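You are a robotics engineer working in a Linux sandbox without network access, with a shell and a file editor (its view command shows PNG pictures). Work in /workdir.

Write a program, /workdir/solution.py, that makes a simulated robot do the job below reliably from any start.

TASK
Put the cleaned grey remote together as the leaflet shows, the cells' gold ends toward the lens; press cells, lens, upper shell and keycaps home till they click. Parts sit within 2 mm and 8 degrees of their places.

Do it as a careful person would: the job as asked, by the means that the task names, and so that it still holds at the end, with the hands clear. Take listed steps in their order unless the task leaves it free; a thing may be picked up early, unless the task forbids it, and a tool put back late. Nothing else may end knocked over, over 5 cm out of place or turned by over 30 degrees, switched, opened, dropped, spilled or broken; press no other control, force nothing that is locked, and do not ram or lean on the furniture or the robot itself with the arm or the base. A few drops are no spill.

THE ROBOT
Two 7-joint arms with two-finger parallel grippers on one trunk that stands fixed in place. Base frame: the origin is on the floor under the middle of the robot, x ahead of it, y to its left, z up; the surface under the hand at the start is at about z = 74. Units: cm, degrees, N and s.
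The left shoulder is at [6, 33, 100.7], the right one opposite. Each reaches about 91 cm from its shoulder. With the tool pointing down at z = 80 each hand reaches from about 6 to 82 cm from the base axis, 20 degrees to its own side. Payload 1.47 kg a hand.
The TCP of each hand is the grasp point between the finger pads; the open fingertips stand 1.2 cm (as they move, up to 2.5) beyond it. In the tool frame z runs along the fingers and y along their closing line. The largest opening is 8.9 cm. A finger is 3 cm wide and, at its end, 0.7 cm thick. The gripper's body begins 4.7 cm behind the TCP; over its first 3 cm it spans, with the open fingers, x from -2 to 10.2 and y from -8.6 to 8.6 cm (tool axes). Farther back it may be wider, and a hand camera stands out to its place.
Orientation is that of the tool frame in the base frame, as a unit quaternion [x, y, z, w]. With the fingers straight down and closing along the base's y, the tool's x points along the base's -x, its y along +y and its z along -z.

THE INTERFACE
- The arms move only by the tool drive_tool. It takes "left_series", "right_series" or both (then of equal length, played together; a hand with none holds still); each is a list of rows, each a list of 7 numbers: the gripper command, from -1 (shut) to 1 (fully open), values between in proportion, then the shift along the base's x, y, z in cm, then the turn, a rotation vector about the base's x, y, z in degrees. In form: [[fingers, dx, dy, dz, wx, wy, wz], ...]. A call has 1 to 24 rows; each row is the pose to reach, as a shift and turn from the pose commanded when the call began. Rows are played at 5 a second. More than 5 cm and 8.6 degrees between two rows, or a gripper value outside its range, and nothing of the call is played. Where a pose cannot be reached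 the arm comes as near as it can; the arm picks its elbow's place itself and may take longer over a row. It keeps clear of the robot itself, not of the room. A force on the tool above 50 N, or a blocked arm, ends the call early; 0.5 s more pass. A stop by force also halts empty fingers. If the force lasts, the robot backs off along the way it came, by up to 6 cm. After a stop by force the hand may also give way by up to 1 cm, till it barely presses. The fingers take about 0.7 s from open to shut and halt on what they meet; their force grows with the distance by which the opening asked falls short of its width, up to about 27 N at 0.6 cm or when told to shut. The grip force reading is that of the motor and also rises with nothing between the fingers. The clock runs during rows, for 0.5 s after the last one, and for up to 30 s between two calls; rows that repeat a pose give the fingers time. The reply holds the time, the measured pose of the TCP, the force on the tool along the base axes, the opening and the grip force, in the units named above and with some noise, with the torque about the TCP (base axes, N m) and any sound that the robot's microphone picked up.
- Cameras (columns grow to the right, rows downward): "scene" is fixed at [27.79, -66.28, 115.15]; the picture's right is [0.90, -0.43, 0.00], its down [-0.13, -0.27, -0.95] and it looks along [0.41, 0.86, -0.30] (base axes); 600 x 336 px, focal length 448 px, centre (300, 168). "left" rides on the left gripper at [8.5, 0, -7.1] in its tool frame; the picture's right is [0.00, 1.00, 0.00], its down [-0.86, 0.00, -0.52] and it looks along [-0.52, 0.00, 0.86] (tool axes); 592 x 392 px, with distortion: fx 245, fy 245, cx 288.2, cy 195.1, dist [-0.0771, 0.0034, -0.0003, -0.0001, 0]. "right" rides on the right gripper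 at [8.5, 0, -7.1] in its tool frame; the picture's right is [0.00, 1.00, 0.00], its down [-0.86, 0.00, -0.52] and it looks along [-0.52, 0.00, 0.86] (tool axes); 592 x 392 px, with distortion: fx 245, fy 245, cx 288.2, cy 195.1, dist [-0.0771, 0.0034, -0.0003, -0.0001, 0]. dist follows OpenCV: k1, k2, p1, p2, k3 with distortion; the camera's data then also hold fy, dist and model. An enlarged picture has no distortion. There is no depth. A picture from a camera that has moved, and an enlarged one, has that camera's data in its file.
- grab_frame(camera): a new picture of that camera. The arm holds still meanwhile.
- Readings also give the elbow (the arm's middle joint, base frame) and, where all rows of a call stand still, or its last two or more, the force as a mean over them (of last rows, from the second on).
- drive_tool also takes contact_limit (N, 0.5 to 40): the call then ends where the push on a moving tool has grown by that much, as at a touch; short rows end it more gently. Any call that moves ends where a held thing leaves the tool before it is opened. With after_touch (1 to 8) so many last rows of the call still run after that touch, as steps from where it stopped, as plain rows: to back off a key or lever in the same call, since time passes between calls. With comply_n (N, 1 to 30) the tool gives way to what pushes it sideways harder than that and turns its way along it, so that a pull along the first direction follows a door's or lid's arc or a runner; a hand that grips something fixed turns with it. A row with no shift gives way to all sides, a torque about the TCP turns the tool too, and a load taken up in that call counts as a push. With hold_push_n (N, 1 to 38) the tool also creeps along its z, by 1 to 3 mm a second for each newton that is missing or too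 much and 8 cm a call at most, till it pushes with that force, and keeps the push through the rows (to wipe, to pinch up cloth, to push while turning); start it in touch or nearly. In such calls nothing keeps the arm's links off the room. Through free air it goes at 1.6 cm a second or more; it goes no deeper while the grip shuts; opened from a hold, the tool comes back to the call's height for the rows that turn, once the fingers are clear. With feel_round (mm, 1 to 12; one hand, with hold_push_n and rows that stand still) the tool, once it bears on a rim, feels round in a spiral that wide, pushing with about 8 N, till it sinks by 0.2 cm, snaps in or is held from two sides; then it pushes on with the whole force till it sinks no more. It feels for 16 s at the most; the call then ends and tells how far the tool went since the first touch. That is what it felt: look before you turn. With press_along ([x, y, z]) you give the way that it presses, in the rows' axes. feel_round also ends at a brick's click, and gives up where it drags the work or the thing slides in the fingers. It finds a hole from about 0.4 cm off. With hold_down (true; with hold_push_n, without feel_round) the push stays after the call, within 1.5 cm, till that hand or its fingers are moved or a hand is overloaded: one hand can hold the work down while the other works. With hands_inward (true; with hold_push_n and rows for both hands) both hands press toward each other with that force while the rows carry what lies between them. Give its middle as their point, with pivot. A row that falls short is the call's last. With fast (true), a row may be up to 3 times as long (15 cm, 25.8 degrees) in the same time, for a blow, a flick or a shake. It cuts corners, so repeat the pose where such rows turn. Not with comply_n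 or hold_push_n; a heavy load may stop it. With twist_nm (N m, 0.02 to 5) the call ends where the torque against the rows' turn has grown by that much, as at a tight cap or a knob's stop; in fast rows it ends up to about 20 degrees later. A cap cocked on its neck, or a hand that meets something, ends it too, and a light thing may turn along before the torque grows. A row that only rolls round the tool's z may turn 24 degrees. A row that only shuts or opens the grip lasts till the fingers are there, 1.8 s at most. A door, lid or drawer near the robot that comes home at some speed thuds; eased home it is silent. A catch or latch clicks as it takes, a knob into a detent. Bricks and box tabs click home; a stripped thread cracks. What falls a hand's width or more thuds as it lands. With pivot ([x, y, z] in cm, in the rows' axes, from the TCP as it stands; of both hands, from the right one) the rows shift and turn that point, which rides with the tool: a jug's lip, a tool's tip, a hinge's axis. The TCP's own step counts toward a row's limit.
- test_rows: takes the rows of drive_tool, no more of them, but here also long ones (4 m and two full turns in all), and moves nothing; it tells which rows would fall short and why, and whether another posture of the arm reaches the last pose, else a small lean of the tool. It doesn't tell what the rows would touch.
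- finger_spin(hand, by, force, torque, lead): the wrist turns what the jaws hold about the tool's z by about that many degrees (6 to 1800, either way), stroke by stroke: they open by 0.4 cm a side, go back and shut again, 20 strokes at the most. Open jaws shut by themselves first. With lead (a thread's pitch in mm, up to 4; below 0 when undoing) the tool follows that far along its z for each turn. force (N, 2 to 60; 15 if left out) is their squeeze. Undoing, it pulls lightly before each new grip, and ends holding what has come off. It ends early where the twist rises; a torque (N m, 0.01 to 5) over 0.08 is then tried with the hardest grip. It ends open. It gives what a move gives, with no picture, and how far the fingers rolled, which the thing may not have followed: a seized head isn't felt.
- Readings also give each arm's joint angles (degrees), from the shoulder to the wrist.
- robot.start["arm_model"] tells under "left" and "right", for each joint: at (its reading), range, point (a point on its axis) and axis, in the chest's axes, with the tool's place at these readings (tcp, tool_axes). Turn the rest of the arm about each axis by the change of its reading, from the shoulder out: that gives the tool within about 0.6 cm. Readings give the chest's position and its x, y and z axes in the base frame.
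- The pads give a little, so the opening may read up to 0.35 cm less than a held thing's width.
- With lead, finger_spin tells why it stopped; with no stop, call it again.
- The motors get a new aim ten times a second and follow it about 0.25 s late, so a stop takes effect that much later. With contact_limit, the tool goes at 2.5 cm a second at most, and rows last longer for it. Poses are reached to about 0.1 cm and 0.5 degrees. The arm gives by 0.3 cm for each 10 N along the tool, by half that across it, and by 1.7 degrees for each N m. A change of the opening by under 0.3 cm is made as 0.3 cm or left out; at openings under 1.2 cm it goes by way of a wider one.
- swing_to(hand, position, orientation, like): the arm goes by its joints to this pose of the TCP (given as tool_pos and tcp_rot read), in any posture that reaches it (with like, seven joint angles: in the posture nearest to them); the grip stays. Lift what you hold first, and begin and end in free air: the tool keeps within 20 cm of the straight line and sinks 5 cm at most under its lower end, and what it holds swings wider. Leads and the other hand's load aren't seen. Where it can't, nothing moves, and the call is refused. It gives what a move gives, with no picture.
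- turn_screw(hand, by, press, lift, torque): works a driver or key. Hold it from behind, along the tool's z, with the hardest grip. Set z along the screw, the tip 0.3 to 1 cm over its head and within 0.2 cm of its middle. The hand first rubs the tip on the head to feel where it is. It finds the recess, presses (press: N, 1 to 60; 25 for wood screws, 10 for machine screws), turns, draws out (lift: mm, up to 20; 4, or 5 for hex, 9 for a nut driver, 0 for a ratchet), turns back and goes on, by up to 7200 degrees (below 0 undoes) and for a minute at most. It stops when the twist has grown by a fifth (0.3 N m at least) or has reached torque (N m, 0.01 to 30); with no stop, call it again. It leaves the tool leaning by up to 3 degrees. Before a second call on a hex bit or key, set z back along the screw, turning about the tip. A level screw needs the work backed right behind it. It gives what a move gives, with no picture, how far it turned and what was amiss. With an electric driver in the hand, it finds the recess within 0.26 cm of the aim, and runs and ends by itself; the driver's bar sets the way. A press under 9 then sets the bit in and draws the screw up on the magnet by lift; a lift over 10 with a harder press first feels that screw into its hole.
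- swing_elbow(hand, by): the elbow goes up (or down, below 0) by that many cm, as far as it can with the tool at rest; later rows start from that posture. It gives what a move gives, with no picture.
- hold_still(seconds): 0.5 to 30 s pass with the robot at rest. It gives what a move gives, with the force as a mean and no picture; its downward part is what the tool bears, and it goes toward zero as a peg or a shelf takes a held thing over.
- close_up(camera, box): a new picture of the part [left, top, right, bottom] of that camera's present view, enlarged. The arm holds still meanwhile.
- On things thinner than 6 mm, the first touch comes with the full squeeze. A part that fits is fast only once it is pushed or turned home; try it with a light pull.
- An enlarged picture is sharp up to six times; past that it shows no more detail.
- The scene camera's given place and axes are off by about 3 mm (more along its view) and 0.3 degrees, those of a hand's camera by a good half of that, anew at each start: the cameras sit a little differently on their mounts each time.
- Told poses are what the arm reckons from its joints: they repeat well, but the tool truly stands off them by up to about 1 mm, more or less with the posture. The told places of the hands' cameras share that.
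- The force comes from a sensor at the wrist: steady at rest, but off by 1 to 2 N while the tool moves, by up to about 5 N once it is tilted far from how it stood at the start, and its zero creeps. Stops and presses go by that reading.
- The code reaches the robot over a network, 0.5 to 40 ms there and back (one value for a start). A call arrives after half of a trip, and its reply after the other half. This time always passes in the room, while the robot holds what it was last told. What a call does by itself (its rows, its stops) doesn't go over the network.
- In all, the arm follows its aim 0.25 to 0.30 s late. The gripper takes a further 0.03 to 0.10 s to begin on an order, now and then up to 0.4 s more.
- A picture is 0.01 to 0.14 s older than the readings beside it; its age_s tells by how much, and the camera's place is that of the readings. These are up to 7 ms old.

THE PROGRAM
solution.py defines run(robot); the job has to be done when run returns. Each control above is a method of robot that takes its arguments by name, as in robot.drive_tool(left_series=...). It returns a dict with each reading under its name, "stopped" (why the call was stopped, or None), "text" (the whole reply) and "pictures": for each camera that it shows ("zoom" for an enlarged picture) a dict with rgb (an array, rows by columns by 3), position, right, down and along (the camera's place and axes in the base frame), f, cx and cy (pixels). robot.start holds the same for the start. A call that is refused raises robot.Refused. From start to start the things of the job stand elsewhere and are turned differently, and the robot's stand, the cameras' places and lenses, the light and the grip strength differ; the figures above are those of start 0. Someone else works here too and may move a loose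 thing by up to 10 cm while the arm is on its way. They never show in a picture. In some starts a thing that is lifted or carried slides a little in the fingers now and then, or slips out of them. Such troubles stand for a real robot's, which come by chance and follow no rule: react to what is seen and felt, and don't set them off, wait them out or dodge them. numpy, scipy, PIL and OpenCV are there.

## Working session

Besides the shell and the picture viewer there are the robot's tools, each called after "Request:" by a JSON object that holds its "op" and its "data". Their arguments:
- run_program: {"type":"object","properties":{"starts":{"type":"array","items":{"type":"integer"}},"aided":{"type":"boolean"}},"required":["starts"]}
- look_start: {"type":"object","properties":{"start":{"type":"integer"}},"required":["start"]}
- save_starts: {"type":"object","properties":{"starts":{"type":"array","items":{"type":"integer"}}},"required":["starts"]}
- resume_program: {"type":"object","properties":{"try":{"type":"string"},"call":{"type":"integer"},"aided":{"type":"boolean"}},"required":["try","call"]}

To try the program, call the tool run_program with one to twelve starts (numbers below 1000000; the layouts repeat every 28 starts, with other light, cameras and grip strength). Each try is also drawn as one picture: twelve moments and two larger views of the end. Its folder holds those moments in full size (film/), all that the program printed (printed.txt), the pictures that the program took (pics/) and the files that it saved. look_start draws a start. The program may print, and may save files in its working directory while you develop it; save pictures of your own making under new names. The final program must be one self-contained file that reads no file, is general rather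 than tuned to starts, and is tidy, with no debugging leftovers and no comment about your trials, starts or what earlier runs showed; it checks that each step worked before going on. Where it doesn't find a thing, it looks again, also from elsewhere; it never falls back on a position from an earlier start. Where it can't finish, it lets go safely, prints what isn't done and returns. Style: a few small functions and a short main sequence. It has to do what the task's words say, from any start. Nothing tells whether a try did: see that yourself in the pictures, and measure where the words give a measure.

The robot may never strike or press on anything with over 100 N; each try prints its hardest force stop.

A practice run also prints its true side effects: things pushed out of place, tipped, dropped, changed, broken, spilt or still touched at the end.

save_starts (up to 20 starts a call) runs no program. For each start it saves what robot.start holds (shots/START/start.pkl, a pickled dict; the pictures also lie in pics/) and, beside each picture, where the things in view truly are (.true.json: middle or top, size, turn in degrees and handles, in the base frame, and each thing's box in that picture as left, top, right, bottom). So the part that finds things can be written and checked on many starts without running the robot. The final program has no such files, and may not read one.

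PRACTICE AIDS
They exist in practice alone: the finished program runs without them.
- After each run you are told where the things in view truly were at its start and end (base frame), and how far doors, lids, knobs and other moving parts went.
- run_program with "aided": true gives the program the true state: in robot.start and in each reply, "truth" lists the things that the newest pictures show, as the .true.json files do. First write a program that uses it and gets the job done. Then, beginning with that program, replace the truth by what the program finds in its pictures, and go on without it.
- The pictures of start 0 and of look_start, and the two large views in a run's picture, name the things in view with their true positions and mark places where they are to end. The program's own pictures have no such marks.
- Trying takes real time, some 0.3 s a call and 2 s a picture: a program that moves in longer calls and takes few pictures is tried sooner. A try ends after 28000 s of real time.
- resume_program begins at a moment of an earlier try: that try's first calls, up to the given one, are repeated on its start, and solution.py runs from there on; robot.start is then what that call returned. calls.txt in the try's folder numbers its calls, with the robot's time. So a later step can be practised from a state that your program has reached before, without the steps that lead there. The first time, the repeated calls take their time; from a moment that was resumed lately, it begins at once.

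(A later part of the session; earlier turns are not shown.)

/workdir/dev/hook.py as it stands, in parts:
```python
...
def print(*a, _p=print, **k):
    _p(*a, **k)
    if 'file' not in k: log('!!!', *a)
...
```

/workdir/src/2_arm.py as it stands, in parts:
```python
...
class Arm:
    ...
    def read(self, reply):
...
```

Request:
{"op": "run_program", "data": {"starts": [140,152,154,156,160], "aided": true}}

```text
start 140: the program ran to its end; ended at 859 s after 632 calls; force stops 0; side effects: none; picture: runs/025_start140/film.png
truly, at the start (base frame, cm): green circuit board middle [67.0, 28.0, 75.7], turned -90.0 degrees; cream key mat middle [67.0, 36.0, 75.7], turned -90.0 degrees; black and gold cell middle [80.1, -18.5, 75.1], turned -95.0 degrees; black and gold cell middle [75.2, -15.3, 75.4], turned 76.0 degrees; dark red lens middle [76.6, -21.9, 74.4], turned -167.0 degrees; upper remote shell middle [67.0, 19.8, 75.6], turned -90.0 degrees; round red keycap middle [59.0, -2.5, 75.5], turned -90.0 degrees; round black keycap middle [64.0, -6.5, 75.5], turned -90.0 degrees; long blue keycap middle [78.4, 13.0, 75.5], turned -169.0 degrees; long green keycap middle [66.8, -19.0, 75.5], turned 36.0 degrees; square orange keycap middle [59.0, -11.0, 75.5], turned -90.0 degrees; square yellow keycap middle [64.0, 2.0, 75.5], turned -90.0 degrees; round white keycap middle [59.0, 2.0, 75.5], turned -90.0 degrees; round white keycap middle [68.2, -2.0, 75.5], turned -90.0 degrees; round white keycap middle [64.5, -11.0, 75.5], turned -90.0 degrees; round white keycap middle [71.3, -2.9, 75.5], turned -84.0 degrees
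truly, at the end (base frame, cm): green circuit board middle [59.3, 16.5, 75.0], turned -92.0 degrees; cream key mat middle [67.0, 36.0, 75.7], turned -90.0 degrees; black and gold cell middle [64.0, 8.9, 75.7], turned -89.0 degrees; black and gold cell middle [64.0, 11.1, 75.7], turned -90.0 degrees; dark red lens middle [75.4, 10.1, 75.6], turned 91.0 degrees; upper remote shell middle [60.3, 22.5, 75.6], turned -92.0 degrees; round red keycap middle [59.0, -2.5, 75.5], turned -90.0 degrees; round black keycap middle [64.0, -6.5, 75.5], turned -90.0 degrees; long blue keycap middle [78.4, 13.0, 75.5], turned -169.0 degrees; long green keycap middle [66.8, -19.0, 75.5], turned 36.0 degrees; square orange keycap middle [59.0, -11.0, 75.5], turned -90.0 degrees; square yellow keycap middle [64.0, 2.0, 75.5], turned -90.0 degrees; round white keycap middle [59.0, 2.0, 75.5], turned -90.0 degrees; round white keycap middle [68.2, -2.0, 75.5], turned -90.0 degrees; round white keycap middle [64.5, -11.0, 75.5], turned -90.0 degrees; round white keycap middle [71.3, -2.9, 75.5], turned -84.0 degrees
lens: it slipped out of the fingers
lens: it slipped out of the fingers
circuit board: it slipped out of the fingers
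the circuit board cannot be fitted; not done: circuit board, key mat, upper shell, black keycap, red keycap, green keycap, blue keycap, yellow keycap, orange keycap, white keycap, white keycap, white keycap, white keycap
seated 3 calls 631 robot s 859 real s 995

start 152: the program ran to its end; ended at 1338 s after 1086 calls; force stops 0; side effects: none; picture: runs/025_start152/film.png
truly, at the start (base frame, cm): green circuit board middle [62.0, 33.0, 75.7], turned -90.0 degrees; cream key mat middle [62.0, 41.0, 75.7], turned -90.0 degrees; black and gold cell middle [71.3, -9.2, 75.4], turned 92.0 degrees; black and gold cell middle [53.3, -15.4, 75.4], turned 5.0 degrees; dark red lens middle [56.4, -15.1, 75.3], turned 105.0 degrees; upper remote shell middle [62.0, 24.8, 75.6], turned -90.0 degrees; round red keycap middle [54.0, 2.5, 75.5], turned -90.0 degrees; round black keycap middle [59.0, -1.5, 75.5], turned -90.0 degrees; long blue keycap middle [66.9, 3.6, 75.5], turned -167.0 degrees; long green keycap middle [70.8, 3.6, 75.5], turned -153.0 degrees; square orange keycap middle [54.0, -6.0, 75.5], turned -90.0 degrees; square yellow keycap middle [59.0, 7.0, 75.5], turned -90.0 degrees; round white keycap middle [54.0, 7.0, 75.5], turned -90.0 degrees; round white keycap middle [63.2, 3.0, 75.5], turned -90.0 degrees; round white keycap middle [59.5, -6.0, 75.5], turned -90.0 degrees; round white keycap middle [72.6, -2.0, 75.5], turned 118.0 degrees
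truly, at the end (base frame, cm): green circuit board middle [62.0, 15.0, 76.5], turned -90.0 degrees; cream key mat middle [61.9, 15.0, 76.7], turned -90.0 degrees; black and gold cell middle [59.0, 13.9, 75.7], turned -90.0 degrees; dark red lens middle [70.4, 15.0, 75.6], turned 90.0 degrees; upper remote shell middle [62.0, 15.0, 76.9], turned -90.0 degrees; round red keycap middle [68.9, 16.4, 77.9], turned -71.0 degrees; round black keycap middle [68.9, 13.6, 77.9], turned -70.0 degrees; long blue keycap middle [65.2, 16.4, 77.9], turned -90.0 degrees; long green keycap middle [65.2, 13.6, 77.9], turned -91.0 degrees; square orange keycap middle [61.1, 16.4, 77.9], turned -90.0 degrees; square yellow keycap middle [61.1, 13.6, 77.9], turned 180.0 degrees; round white keycap middle [55.5, 16.3, 77.9], turned -72.0 degrees; round white keycap middle [58.3, 16.4, 77.9], turned -80.0 degrees; round white keycap middle [58.3, 13.6, 77.9], turned -65.0 degrees; round white keycap middle [55.5, 13.5, 77.9], turned 149.0 degrees
circuit board: it slipped out of the fingers
circuit board: the fingers missed it
circuit board: the fingers missed it
circuit board: the fingers missed it
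circuit board: the fingers missed it
circuit board: the fingers missed it
key mat: it slipped out of the fingers
key mat: the fingers missed it
upper shell: it no longer lies where it was
upper shell: it slipped out of the fingers
yellow keycap: it slipped out of the fingers
seated 16 calls 1086 robot s 1338 real s 1594

start 154: the program ran to its end; ended at 695 s after 509 calls; force stops 0; side effects: none; picture: runs/025_start154/film.png
truly, at the start (base frame, cm): green circuit board middle [62.0, 23.0, 75.7], turned -90.0 degrees; cream key mat middle [62.0, 31.0, 75.7], turned -90.0 degrees; black and gold cell middle [71.2, -25.6, 75.4], turned -2.0 degrees; black and gold cell middle [65.2, -24.0, 75.4], turned 131.0 degrees; dark red lens middle [72.1, -19.4, 75.3], turned 51.0 degrees; upper remote shell middle [62.0, 14.8, 75.6], turned -90.0 degrees; round red keycap middle [54.0, -7.5, 75.5], turned -90.0 degrees; round black keycap middle [59.0, -11.5, 75.5], turned -90.0 degrees; long blue keycap middle [73.2, -8.2, 75.5], turned -10.0 degrees; long green keycap middle [53.9, -24.9, 75.5], turned 3.0 degrees; square orange keycap middle [54.0, -16.0, 75.5], turned -90.0 degrees; square yellow keycap middle [59.0, -3.0, 75.5], turned -90.0 degrees; round white keycap middle [54.0, -3.0, 75.5], turned -90.0 degrees; round white keycap middle [63.2, -7.0, 75.5], turned -90.0 degrees; round white keycap middle [59.5, -16.0, 75.5], turned -90.0 degrees; round white keycap middle [67.9, -19.6, 75.5], turned -86.0 degrees
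truly, at the end (base frame, cm): green circuit board middle [55.8, 21.5, 75.7], turned -91.0 degrees; cream key mat middle [62.2, 34.7, 75.7], turned -91.0 degrees; black and gold cell middle [58.8, 7.7, 75.7], turned -91.0 degrees; black and gold cell middle [58.8, 9.9, 75.7], turned -91.0 degrees; dark red lens middle [70.2, 8.6, 75.6], turned 89.0 degrees; upper remote shell middle [56.1, 16.6, 75.6], turned -91.0 degrees; round red keycap middle [53.7, -3.6, 75.5], turned -91.0 degrees; round black keycap middle [58.6, -7.7, 75.5], turned -91.0 degrees; long blue keycap middle [72.8, -4.6, 75.5], turned -10.0 degrees; long green keycap middle [53.3, -21.0, 75.5], turned 2.0 degrees; square orange keycap middle [53.5, -12.2, 75.5], turned -91.0 degrees; square yellow keycap middle [58.7, 0.8, 75.5], turned -91.0 degrees; round white keycap middle [53.7, 0.9, 75.5], turned -91.0 degrees; round white keycap middle [62.9, -3.3, 75.5], turned -91.0 degrees; round white keycap middle [59.0, -12.2, 75.5], turned -91.0 degrees; round white keycap middle [67.4, -16.0, 75.5], turned -87.0 degrees
circuit board: it slipped out of the fingers
the circuit board cannot be fitted; not done: circuit board, key mat, upper shell, black keycap, red keycap, green keycap, blue keycap, yellow keycap, orange keycap, white keycap, white keycap, white keycap, white keycap
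seated 3 calls 509 robot s 695 real s 820

start 156: the program ran to its end; ended at 1395 s after 1118 calls; force stops 2, the hardest at 50 N; side effects: none; picture: runs/025_start156/film.png
truly, at the start (base frame, cm): green circuit board middle [62.0, 13.0, 75.7], turned -90.0 degrees; cream key mat middle [62.0, 21.0, 75.7], turned -90.0 degrees; black and gold cell middle [57.7, -33.2, 75.4], turned -143.0 degrees; black and gold cell middle [70.2, -12.3, 75.4], turned -46.0 degrees; dark red lens middle [52.8, -35.9, 75.3], turned 153.0 degrees; upper remote shell middle [62.0, 4.8, 75.6], turned -90.0 degrees; round red keycap middle [54.0, -17.5, 75.5], turned -90.0 degrees; round black keycap middle [59.0, -21.5, 75.5], turned -90.0 degrees; long blue keycap middle [71.8, -17.4, 75.5], turned -117.0 degrees; long green keycap middle [73.3, -29.4, 75.5], turned 82.0 degrees; square orange keycap middle [54.0, -26.0, 75.5], turned -90.0 degrees; square yellow keycap middle [59.0, -13.0, 75.5], turned -90.0 degrees; round white keycap middle [54.0, -13.0, 75.5], turned -90.0 degrees; round white keycap middle [63.2, -17.0, 75.5], turned -90.0 degrees; round white keycap middle [59.5, -26.0, 75.5], turned -90.0 degrees; round white keycap middle [66.0, -34.3, 75.5], turned -157.0 degrees
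truly, at the end (base frame, cm): green circuit board middle [62.0, -5.1, 76.5], turned -90.0 degrees; cream key mat middle [62.0, -5.1, 76.7], turned -90.0 degrees; black and gold cell middle [59.0, -6.1, 75.7], turned -90.0 degrees; black and gold cell middle [59.0, -3.9, 75.7], turned -90.0 degrees; dark red lens middle [70.4, -5.0, 75.6], turned 89.0 degrees; upper remote shell middle [62.0, -5.0, 76.9], turned -90.0 degrees; round red keycap middle [68.9, -3.7, 77.9], turned -14.0 degrees; round black keycap middle [68.9, -6.5, 77.9], turned -67.0 degrees; long blue keycap middle [65.2, -3.6, 77.9], turned -90.0 degrees; long green keycap middle [65.2, -6.4, 77.9], turned 90.0 degrees; square orange keycap middle [61.1, -3.6, 77.9], turned -91.0 degrees; square yellow keycap middle [61.1, -6.4, 77.9], turned -90.0 degrees; round white keycap middle [55.5, -6.4, 77.9], turned -127.0 degrees; round white keycap middle [58.3, -3.6, 77.9], turned -90.0 degrees; round white keycap middle [58.3, -6.4, 77.9], turned 28.0 degrees; round white keycap middle [55.5, -3.6, 77.9], turned -142.0 degrees
circuit board: it slipped out of the fingers
circuit board: the fingers missed it
circuit board: the fingers missed it
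circuit board: the fingers missed it
circuit board: the fingers missed it
circuit board: the fingers missed it
key mat: it slipped out of the fingers
upper shell: it slipped out of the fingers
red keycap: it no longer lies where it was
white keycap: it slipped out of the fingers
white keycap: it slipped out of the fingers
seated 16 calls 1118 robot s 1395 real s 1716

start 160: the program ran to its end; ended at 610 s after 458 calls; force stops 0; side effects: none; picture: runs/025_start160/film.png
truly, at the start (base frame, cm): green circuit board middle [62.0, 28.0, 75.7], turned -90.0 degrees; cream key mat middle [62.0, 36.0, 75.7], turned -90.0 degrees; black and gold cell middle [72.1, -12.3, 75.4], turned 24.0 degrees; black and gold cell middle [50.9, -20.0, 75.4], turned 75.0 degrees; dark red lens middle [59.3, -19.4, 75.3], turned -144.0 degrees; upper remote shell middle [62.0, 19.8, 75.6], turned -90.0 degrees; round red keycap middle [54.0, -2.5, 75.5], turned -90.0 degrees; round black keycap middle [59.0, -6.5, 75.5], turned -90.0 degrees; long blue keycap middle [68.0, 2.0, 75.5], turned -90.0 degrees; long green keycap middle [65.1, -20.1, 75.5], turned 134.0 degrees; square orange keycap middle [54.0, -11.0, 75.5], turned -90.0 degrees; square yellow keycap middle [59.0, 2.0, 75.5], turned -90.0 degrees; round white keycap middle [54.0, 2.0, 75.5], turned -90.0 degrees; round white keycap middle [63.2, -2.0, 75.5], turned -90.0 degrees; round white keycap middle [59.5, -11.0, 75.5], turned -90.0 degrees; round white keycap middle [72.7, -4.9, 75.5], turned -36.0 degrees
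truly, at the end (base frame, cm): green circuit board middle [50.9, 16.4, 75.0], turned -92.0 degrees; cream key mat middle [62.0, 36.0, 75.7], turned -90.0 degrees; black and gold cell middle [59.0, 8.9, 75.7], turned -90.0 degrees; black and gold cell middle [59.0, 11.1, 75.7], turned -90.0 degrees; dark red lens middle [70.4, 10.0, 75.6], turned -90.0 degrees; upper remote shell middle [54.0, 22.5, 75.6], turned -92.0 degrees; round red keycap middle [54.0, -2.5, 75.5], turned -90.0 degrees; round black keycap middle [59.0, -6.5, 75.5], turned -90.0 degrees; long blue keycap middle [68.0, 2.0, 75.5], turned -90.0 degrees; long green keycap middle [65.1, -20.1, 75.5], turned 134.0 degrees; square orange keycap middle [54.0, -11.0, 75.5], turned -90.0 degrees; square yellow keycap middle [59.0, 2.0, 75.5], turned -90.0 degrees; round white keycap middle [54.0, 2.0, 75.5], turned -90.0 degrees; round white keycap middle [63.2, -2.0, 75.5], turned -90.0 degrees; round white keycap middle [59.5, -11.0, 75.5], turned -90.0 degrees; round white keycap middle [72.7, -4.9, 75.5], turned -36.0 degrees
circuit board: it slipped out of the fingers
the circuit board cannot be fitted; not done: circuit board, key mat, upper shell, black keycap, red keycap, green keycap, blue keycap, yellow keycap, orange keycap, white keycap, white keycap, white keycap, white keycap
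seated 3 calls 458 robot s 610 real s 731
```

```bash
cd /workdir && cat > bl.py <<'EOF'
import sys,glob,re
for a in sys.argv[2:]:
  for run in sorted(glob.glob('/workdir/runs/'+a+'*')):
    print('==',run.split('/')[-1]); on=False; k=0
    for l in open(run+'/dev.log'):
        b=re.sub(r'\s+',' ',re.sub(r' \d+s\]',']',l)).replace('[ ','[').replace('circuit board','board').replace('green board','board').replace('cream ','').replace('!!! ','').replace('direct ','')
        b=re.sub(r'(\d\.\d\d)\d+',r'\1',b)
        if 'INJECT' in b or 'slipped' in b: on=True
        if 'HOME' in b: on=False
        if on and re.search(r'INJECT|DRAG|PLAN|truth|closed|STOP|: the|: it|absent|seat\?',b) and 'slipped' not in b:
            if re.search(sys.argv[1],b) or 'closed' in b or 'STOP' in b or 'DRAG' in b:
                k+=1
                if k<34: print(b[:125])
EOF
python3 bl.py 'board|upper|mat' 025_start140 025_start154 025_start152
```

```text
== 025_start140
[210] closed 2.0 [0.2 0.3 0.4] 
[236] closed 2.0 [0.3 -0.3 0.4] 
[264] closed 2.0 [0.4 0.4 0.3] 
[266] STOP swing_to stopped (left hand): the held thing left the tool; the commanded pose is now the measured one 
[291] closed 2.0 [0.5 1. 0. ] 
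[333] INJECT board 0.63 [0. 6.74 5.42] 
[342] truth board [66.9, 15.8, 75.9] err [-0.02 -0.04 0.01] tilt 26 23 
[354] truth upper remote shell [67.0, 19.8, 75.6] err [-0.06 -0. 0.05] tilt 0 0 
[354] DRAG green [66.88 15.76 75.91] [-11. 0. 0.] 
[367] truth board [62.4, 16.7, 75.8] err [-0.02 -0.07 -0.15] tilt 22 22 
[373] truth upper remote shell [63.1, 21.3, 75.6] err [-0.05 -0.07 0.05] tilt 0 0 
[373] DRAG green [62.38 16.63 75.65] [-4. 0. 0.] 
[386] truth board [60.5, 17.0, 75.8] err [-0.11 0.05 -0.02] tilt 21 21 
[395] truth upper remote shell [61.2, 21.7, 75.6] err [-0.07 0.03 0.05] tilt 0 0 
[395] DRAG green [60.39 17.05 75.78] [-3.92 -0.78 0. ] 
[410] truth board [59.7, 17.2, 75.8] err [-0.1 -0.07 -0.16] tilt 21 21 
[416] truth upper remote shell [60.5, 21.9, 75.6] err [-0.08 -0.03 0.05] tilt 0 0 
[416] DRAG green [59.6 17.13 75.64] [-3.92 -0.78 0. ] 
[431] truth board [59.1, 17.3, 75.8] err [-0.08 0.01 -0.12] tilt 21 21 
[437] truth upper remote shell [59.9, 22.1, 75.6] err [-0.03 -0. 0.05] tilt 0 0 
[437] DRAG green [59.02 17.31 75.68] [-3.92 -0.78 0. ] 
[450] truth board [58.5, 17.4, 75.7] err [-0.04 0.06 -0.09] tilt 21 21 
[456] truth upper remote shell [59.4, 22.3, 75.6] err [-0.06 -0.03 0.05] tilt 0 0 
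[456] DRAG green [58.46 17.46 75.61] [-3.7 -1.53 0. ] 
[470] truth board [58.4, 17.5, 75.7] err [-0.07 -0.05 -0.04] tilt 20 21 
[476] truth upper remote shell [59.3, 22.3, 75.6] err [-0.04 -0.02 0.05] tilt 0 0 
[476] DRAG green [58.33 17.45 75.66] [-3.7 -1.53 0. ] 
[491] truth board [58.3, 17.5, 75.7] err [-0.11 -0.03 -0.1 ] tilt 20 19 
[497] truth upper remote shell [59.2, 22.3, 75.6] err [-0.03 0.04 0.05] tilt 0 0 
[497] DRAG green [58.19 17.47 75.6 ] [3.92 -0.78 0. ] 
[513] truth board [59.5, 17.6, 75.7] err [-0.06 -0.03 -0.02] tilt 20 20 
[519] truth upper remote shell [60.4, 22.5, 75.6] err [-0.1 0.03 0.05] tilt 0 0 
[519] DRAG green [59.44 17.57 75.68] [-3.7 -1.53 0. ] 
== 025_start154
[199] INJECT board 0.26 [0.11 13.55 6.6 ] 
[208] truth board [62.1, 19.1, 75.9] err [0.04 -0.05 -0.1 ] tilt 24 25 
[214] truth upper remote shell [62.0, 14.8, 75.6] err [0.07 -0. 0.05] tilt 0 0 
[214] DRAG green [62.14 19.05 75.8 ] [-11. 0. 0.] 
[227] truth board [57.2, 17.7, 75.9] err [0.06 -0.04 -0.08] tilt 24 24 
[233] truth upper remote shell [57.4, 13.4, 75.6] err [0.05 -0.03 0.05] tilt 0 0 
[233] DRAG green [57.26 17.66 75.82] [-3.7 1.53 0. ] 
[249] truth board [57.0, 17.7, 75.8] err [0.12 0.01 -0.07] tilt 23 24 
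[255] truth upper remote shell [57.3, 13.3, 75.6] err [0.03 0.02 0.05] tilt 0 0 
[255] DRAG green [57.12 17.71 75.73] [-3.7 1.53 0. ] 
[271] truth board [56.9, 17.7, 75.8] err [0.1 0.01 -0.01] tilt 23 24 
[277] truth upper remote shell [57.2, 13.3, 75.6] err [0.03 -0.05 0.05] tilt 0 0 
[277] DRAG green [57. 17.71 75.79] [-3.33 2.22 0. ] 
[290] truth board [56.9, 17.7, 75.8] err [0.01 0.03 -0.1 ] tilt 23 23 
[296] truth upper remote shell [57.1, 13.3, 75.6] err [0.09 -0.06 0.05] tilt 0 0 
[296] DRAG green [56.91 17.73 75.7 ] [-3.33 2.22 0. ] 
[312] truth board [56.9, 17.7, 75.8] err [0.07 0.04 0.03] tilt 22 22 
[318] truth upper remote shell [57.1, 13.2, 75.6] err [0.08 0. 0.05] tilt 0 0 
[318] DRAG green [56.97 17.74 75.83] [-3.33 2.22 0. ] 
[332] truth board [56.8, 17.8, 75.8] err [0.11 -0.01 -0.05] tilt 22 23 
[338] truth upper remote shell [57.1, 13.2, 75.6] err [0.02 -0.02 0.05] tilt 0 0 
[338] DRAG green [56.91 17.79 75.75] [-3.33 2.22 0. ] 
[351] truth board [56.8, 17.8, 75.8] err [0.09 -0.01 -0.07] tilt 22 22 
[357] truth upper remote shell [57.1, 13.2, 75.6] err [0.04 -0.05 0.05] tilt 0 0 
[357] DRAG green [56.89 17.79 75.73] [-3.33 2.22 0. ] 
[370] truth board [56.8, 17.7, 75.8] err [0.08 0.05 -0.09] tilt 22 22 
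[376] truth upper remote shell [57.1, 13.1, 75.6] err [0.04 -0. 0.05] tilt 0 0 
[376] DRAG green [56.88 17.75 75.71] [-3.7 1.53 0. ] 
[390] truth board [56.5, 17.7, 75.8] err [0.06 0.03 -0.09] tilt 21 22 
[402] truth upper remote shell [56.8, 13.0, 75.6] err [0.04 0.02 0.05] tilt 0 0 
[402] DRAG green [56.56 17.73 75.71] [-3.7 1.53 0. ] 
[416] truth board [56.3, 17.7, 75.8] err [0.06 -0.02 -0.11] tilt 21 21 
[422] truth upper remote shell [56.6, 13.0, 75.6] err [0.03 -0.03 0.05] tilt 0 0 
== 025_start152
[189] INJECT board 0.85 [0.01 2.94 5.83] 
[198] truth board [62.0, 19.8, 75.6] err [0.02 -0.08 0.06] tilt 17 18 
[204] truth upper remote shell [62.0, 24.8, 75.6] err [0.04 -0.02 0.05] tilt 0 0 
[204] DRAG green [62.02 19.72 75.66] [-11. 0. 0.] 
[220] truth board [55.2, 19.8, 75.6] err [0.14 -0.07 0.04] tilt 17 17 
[226] truth upper remote shell [62.0, 25.0, 75.6] err [0.05 -0.02 0.05] tilt 0 0 
[226] DRAG green [55.34 19.73 75.64] [-4. 0. 0.] 
[240] truth board [53.1, 19.7, 75.6] err [0.03 -0.07 -0.01] tilt 17 17 
[246] truth upper remote shell [62.0, 25.0, 75.6] err [0.02 0.02 0.05] tilt 0 0 
[246] PLAN board left cost 20.9 w 4.34 False [3. -0. 1.84] tilts 5 12 
[255] STOP drive_tool stopped in row 1 (left hand): the held thing left the tool; the commanded pose is now the measured one 
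[255] closed 0.0 [0.1 -0.1 1.7] 
[256] board: the fingers missed it 
[263] truth board [53.2, 20.6, 75.4] err [0.09 -0.04 0.03] tilt 8 8 
[263] PLAN board left cost 7.7 w 4.40 True [3. -0. 2.27] tilts 8 0 
[274] closed 0.0 [-1. 3.1 6.5] 
[275] board: the fingers missed it 
[282] truth board [53.2, 20.0, 75.4] err [0.1 0. -0.01] tilt 8 8 
[282] PLAN board left cost 4.8 w 4.40 True [3. -0. 2.27] tilts 8 0 
[289] closed 0.0 [-1.2 3. 7.1] 
[290] board: the fingers missed it 
[297] truth board [53.3, 20.2, 75.4] err [0.07 -0.07 -0.01] tilt 8 8 
[297] PLAN board left cost 18.5 w 4.4 False [-3. 0. 2.27] tilts 8 0 
[307] closed 0.0 [-1.1 0.7 6.4] 
[308] board: the fingers missed it 
[315] truth board [53.1, 20.1, 75.4] err [0.06 0.02 0.01] tilt 8 7 
[315] PLAN board left cost 14.9 w 4.40 False [3. -0. 2.19] tilts 7 0 
[326] closed 0.0 [-1.3 -1.4 7. ] 
[327] board: the fingers missed it 
[334] truth board [53.1, 20.1, 75.4] err [0.1 -0. -0.06] tilt 8 8 
[334] PLAN board left cost 9.5 w 4.40 True [2.97 -0. 1.88] tilts 1 8 
[343] closed 4.4 [0.2 1.9 2.9] 
[361] truth board [62.0, 15.0, 76.5] err [0.08 -0.01 0.09] tilt 0 2 
```

```bash
cd /workdir && python3 - <<'EOF'
import glob,re
tot=0
for d in sorted(glob.glob('runs/0[12]*')):
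    try: L=open(d+'/dev.log').read().split('\n')
    except: continue
    tot+=sum('closed' in l for l in L)
    for i,l in enumerate(L):
        if 'slipped' in l and not any('INJECT' in x for x in L[i-4:i]):
            j=max(k for k in range(i) if 'closed' in L[k]); p=[x for x in L[:i] if 'PLAN' in x][-1]
            tr=[x for x in L[:j] if 'truth' in x and p.split()[3] in x]; af=[x for x in L[i:] if 'truth' in x][:1]
            f=lambda x: re.search(r'\[[\d., -]+\] err',x)[0][:-4]
            print(d[5:],p.split()[3],L[j].split(']')[0],'->',l.split(']')[0],[x.split()[3] for x in L[j:i] if 'STOP' in x],f(tr[-1]) if tr else '',f(af[0]) if af else '')
print('grips',tot)
EOF
python3 bl.py 'board|upper|mat' 025_start156 | grep -v "upper remote" | cut -c1-100;  python3 bl.py 'key mat' 025_start152 | tail -12 | cut -c1-100; grep -B3 -A3 STOP runs/025_start156/dev.log | grep -B3 -A3 "50 N\|above" | cut -c1-160
```

```text
019_start84 key [369 481s -> [391 505s ['drive_tool'] [43.8, 10.6, 74.1] 
019_start87 cell [72 75s -> [74 76s ['swing_to'] [65.0, -10.1, 75.4] [65.8, -9.7, 75.4]
019_start95 cell [178 218s -> [184 227s ['swing_to'] [40.1, 2.6, 74.5] [54.0, 6.1, 75.7]
021_start125 lens [138 182s -> [140 187s ['swing_to'] [49.0, -39.1, 74.4] [73.9, -9.3, 75.3]
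021_start125 green [433 576s -> [435 580s ['swing_to'] [74.9, -34.5, 75.5] [72.9, -15.3, 75.5]
021_start129 circuit [182 229s -> [195 242s ['drive_tool'] [62.0, 28.0, 75.7] 
021_start133 blue [629 812s -> [631 815s ['swing_to'] [73.3, 4.8, 75.5] [72.2, 6.3, 75.5]
025_start140 lens [264 343s -> [266 346s ['swing_to'] [48.9, -8.8, 74.4] [75.7, 4.6, 75.3]
grips 330
== 025_start156
[199] INJECT board 0.07 [-0.03 16.74 6.82] 
[208] truth board [62.0, 11.4, 75.6] err [0.02 -0.13 -0.06] tilt 13 14 
[214] PLAN board left cost 21.3 w 4.34 False [1.5 -0. 1.77] tilts 2 12 
[223] STOP drive_tool stopped in row 2 (left hand): the force on the tool passed its limit at 50 N (
[223] closed 1.68 [-0.2 0.2 -1.4] 
[224] board: the fingers missed it 
[234] truth board [62.5, 9.9, 75.4] err [-0.01 -0.14 -0.03] tilt 10 8 
[234] DRAG green [62.49 9.76 75.37] [-7.85 1.56 0. ] 
[249] truth board [55.6, 11.1, 75.5] err [-0.03 -0.06 -0.03] tilt 14 14 
[255] PLAN board left cost 21.6 w 4.34 False [3. -0. 1.84] tilts 2 12 
[263] closed 1.96 [-3.3 5.5 14.6] 
[264] board: the fingers missed it 
[277] truth board [55.9, 9.8, 75.3] err [0. -0.09 -0.04] tilt 9 10 
[277] DRAG green [55.9 9.71 75.26] [-3.7 1.53 0. ] 
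[294] truth board [53.0, 10.9, 75.3] err [0.03 -0.07 -0.09] tilt 6 6 
[300] PLAN board left cost 2.8 w 4.40 True [1.5 -0. 2.27] tilts 6 0 
[311] STOP drive_tool stopped in row 1 (left hand): the force on the tool passed its limit at 50 N (
[311] closed 0.0 [0.1 -0.4 -0.2] 
[312] board: the fingers missed it 
[319] truth board [53.0, 11.1, 75.3] err [0.04 -0.08 -0.07] tilt 6 5 
[319] PLAN board left cost -5.1 w 4.4 True [-3. 0. 2.27] tilts 5 0 
[328] closed 0.0 [-0.1 2.6 6.2] 
[329] board: the fingers missed it 
[336] truth board [53.0, 10.5, 75.3] err [-0.05 0.03 0.02] tilt 6 6 
[336] DRAG green [52.95 10.53 75.32] [-2.83 2.83 0. ] 
[353] truth board [51.5, 12.2, 75.1] err [-0.03 -0.12 -0.07] tilt 6 5 
[353] PLAN board left cost -8.3 w 4.40 True [0. 0. 2.27] tilts 5 0 
[364] closed 0.0 [-1.9 -0.2 7.2] 
[365] board: the fingers missed it 
[372] truth board [51.5, 11.8, 75.1] err [-0.02 -0.08 -0.05] tilt 6 6 
[378] INJECT key mat 0.13 [0.01 22.79 6.6 ] 
[387] truth key mat [62.0, 37.6, 75.4] err [0.05 0.03 0.07] tilt 9 9 
[387] PLAN key mat left cost 0.9 w 4.40 True [-1.5 0. 2.19] tilts 9 0 
[395] closed 0.0 [-0.1 -0.3 1.6] 
[396] key mat: the fingers missed it 
[403] truth key mat [62.1, 36.4, 75.0] err [0.11 0.03 0.05] tilt 0 0 
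[403] PLAN key mat left cost -2.6 w 4.40 True [-1.5 0. 2.19] tilts 0 0 
[410] closed 4.4 [1.4 1.2 0.8] 
[430] truth key mat [62.0, 15.0, 76.7] err [0.04 -0.03 0.06] tilt 0 0 
[468] closed 5.8 [-0.3 0.1 1.2] 
[819] closed 1.61 [-0.1 0.5 -0.1] 
[845] closed 1.61 [0.2 -0.1 0. ] 
[214 250s] PLAN circuit board left cost 21.3 w 4.3454317813923 direct False [ 1.5  -0.    1.77] tilts 2 12
[218 256s] relook [0.   0.05 0.  ] q 0.77
[222 262s] descend [0.04 0.04 0.04] [0.  0.  0.3] stopped in row 17 (left hand): the force on the tool changed by as much as was asked; the commanded pose now l
[223 263s]    STOP drive_tool stopped in row 2 (left hand): the force on the tool passed its limit at 50 N (the readings are from after the stop); the commanded
[223 263s] closed 1.68 [-0.2  0.2 -1.4]
[224 265s] !!! circuit board: the fingers missed it
[231 271s] big [15.   4.4  0.2] [62.5   9.77 75.36] q 0.62 ev 150 59
--
[300 372s] PLAN circuit board left cost 2.8 w 4.400000000000002 direct True [ 1.5  -0.    2.27] tilts 6 0
[304 377s] relook [0.01 0.11 0.  ] q 0.76
[310 386s] descend [-0.01 -0.02 -0.01] [-0.1  0.   0.4] stopped in row 18 (left hand): the force on the tool changed by as much as was asked; the commanded pose
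[311 387s]    STOP drive_tool stopped in row 1 (left hand): the force on the tool passed its limit at 50 N (the readings are from after the stop); the commanded
[311 387s] closed 0.0 [ 0.1 -0.4 -0.2]
[312 388s] !!! circuit board: the fingers missed it
[319 395s] big [15.   4.4  0.2] [53.04 11.02 75.23] q 0.80 ev 386 162
```

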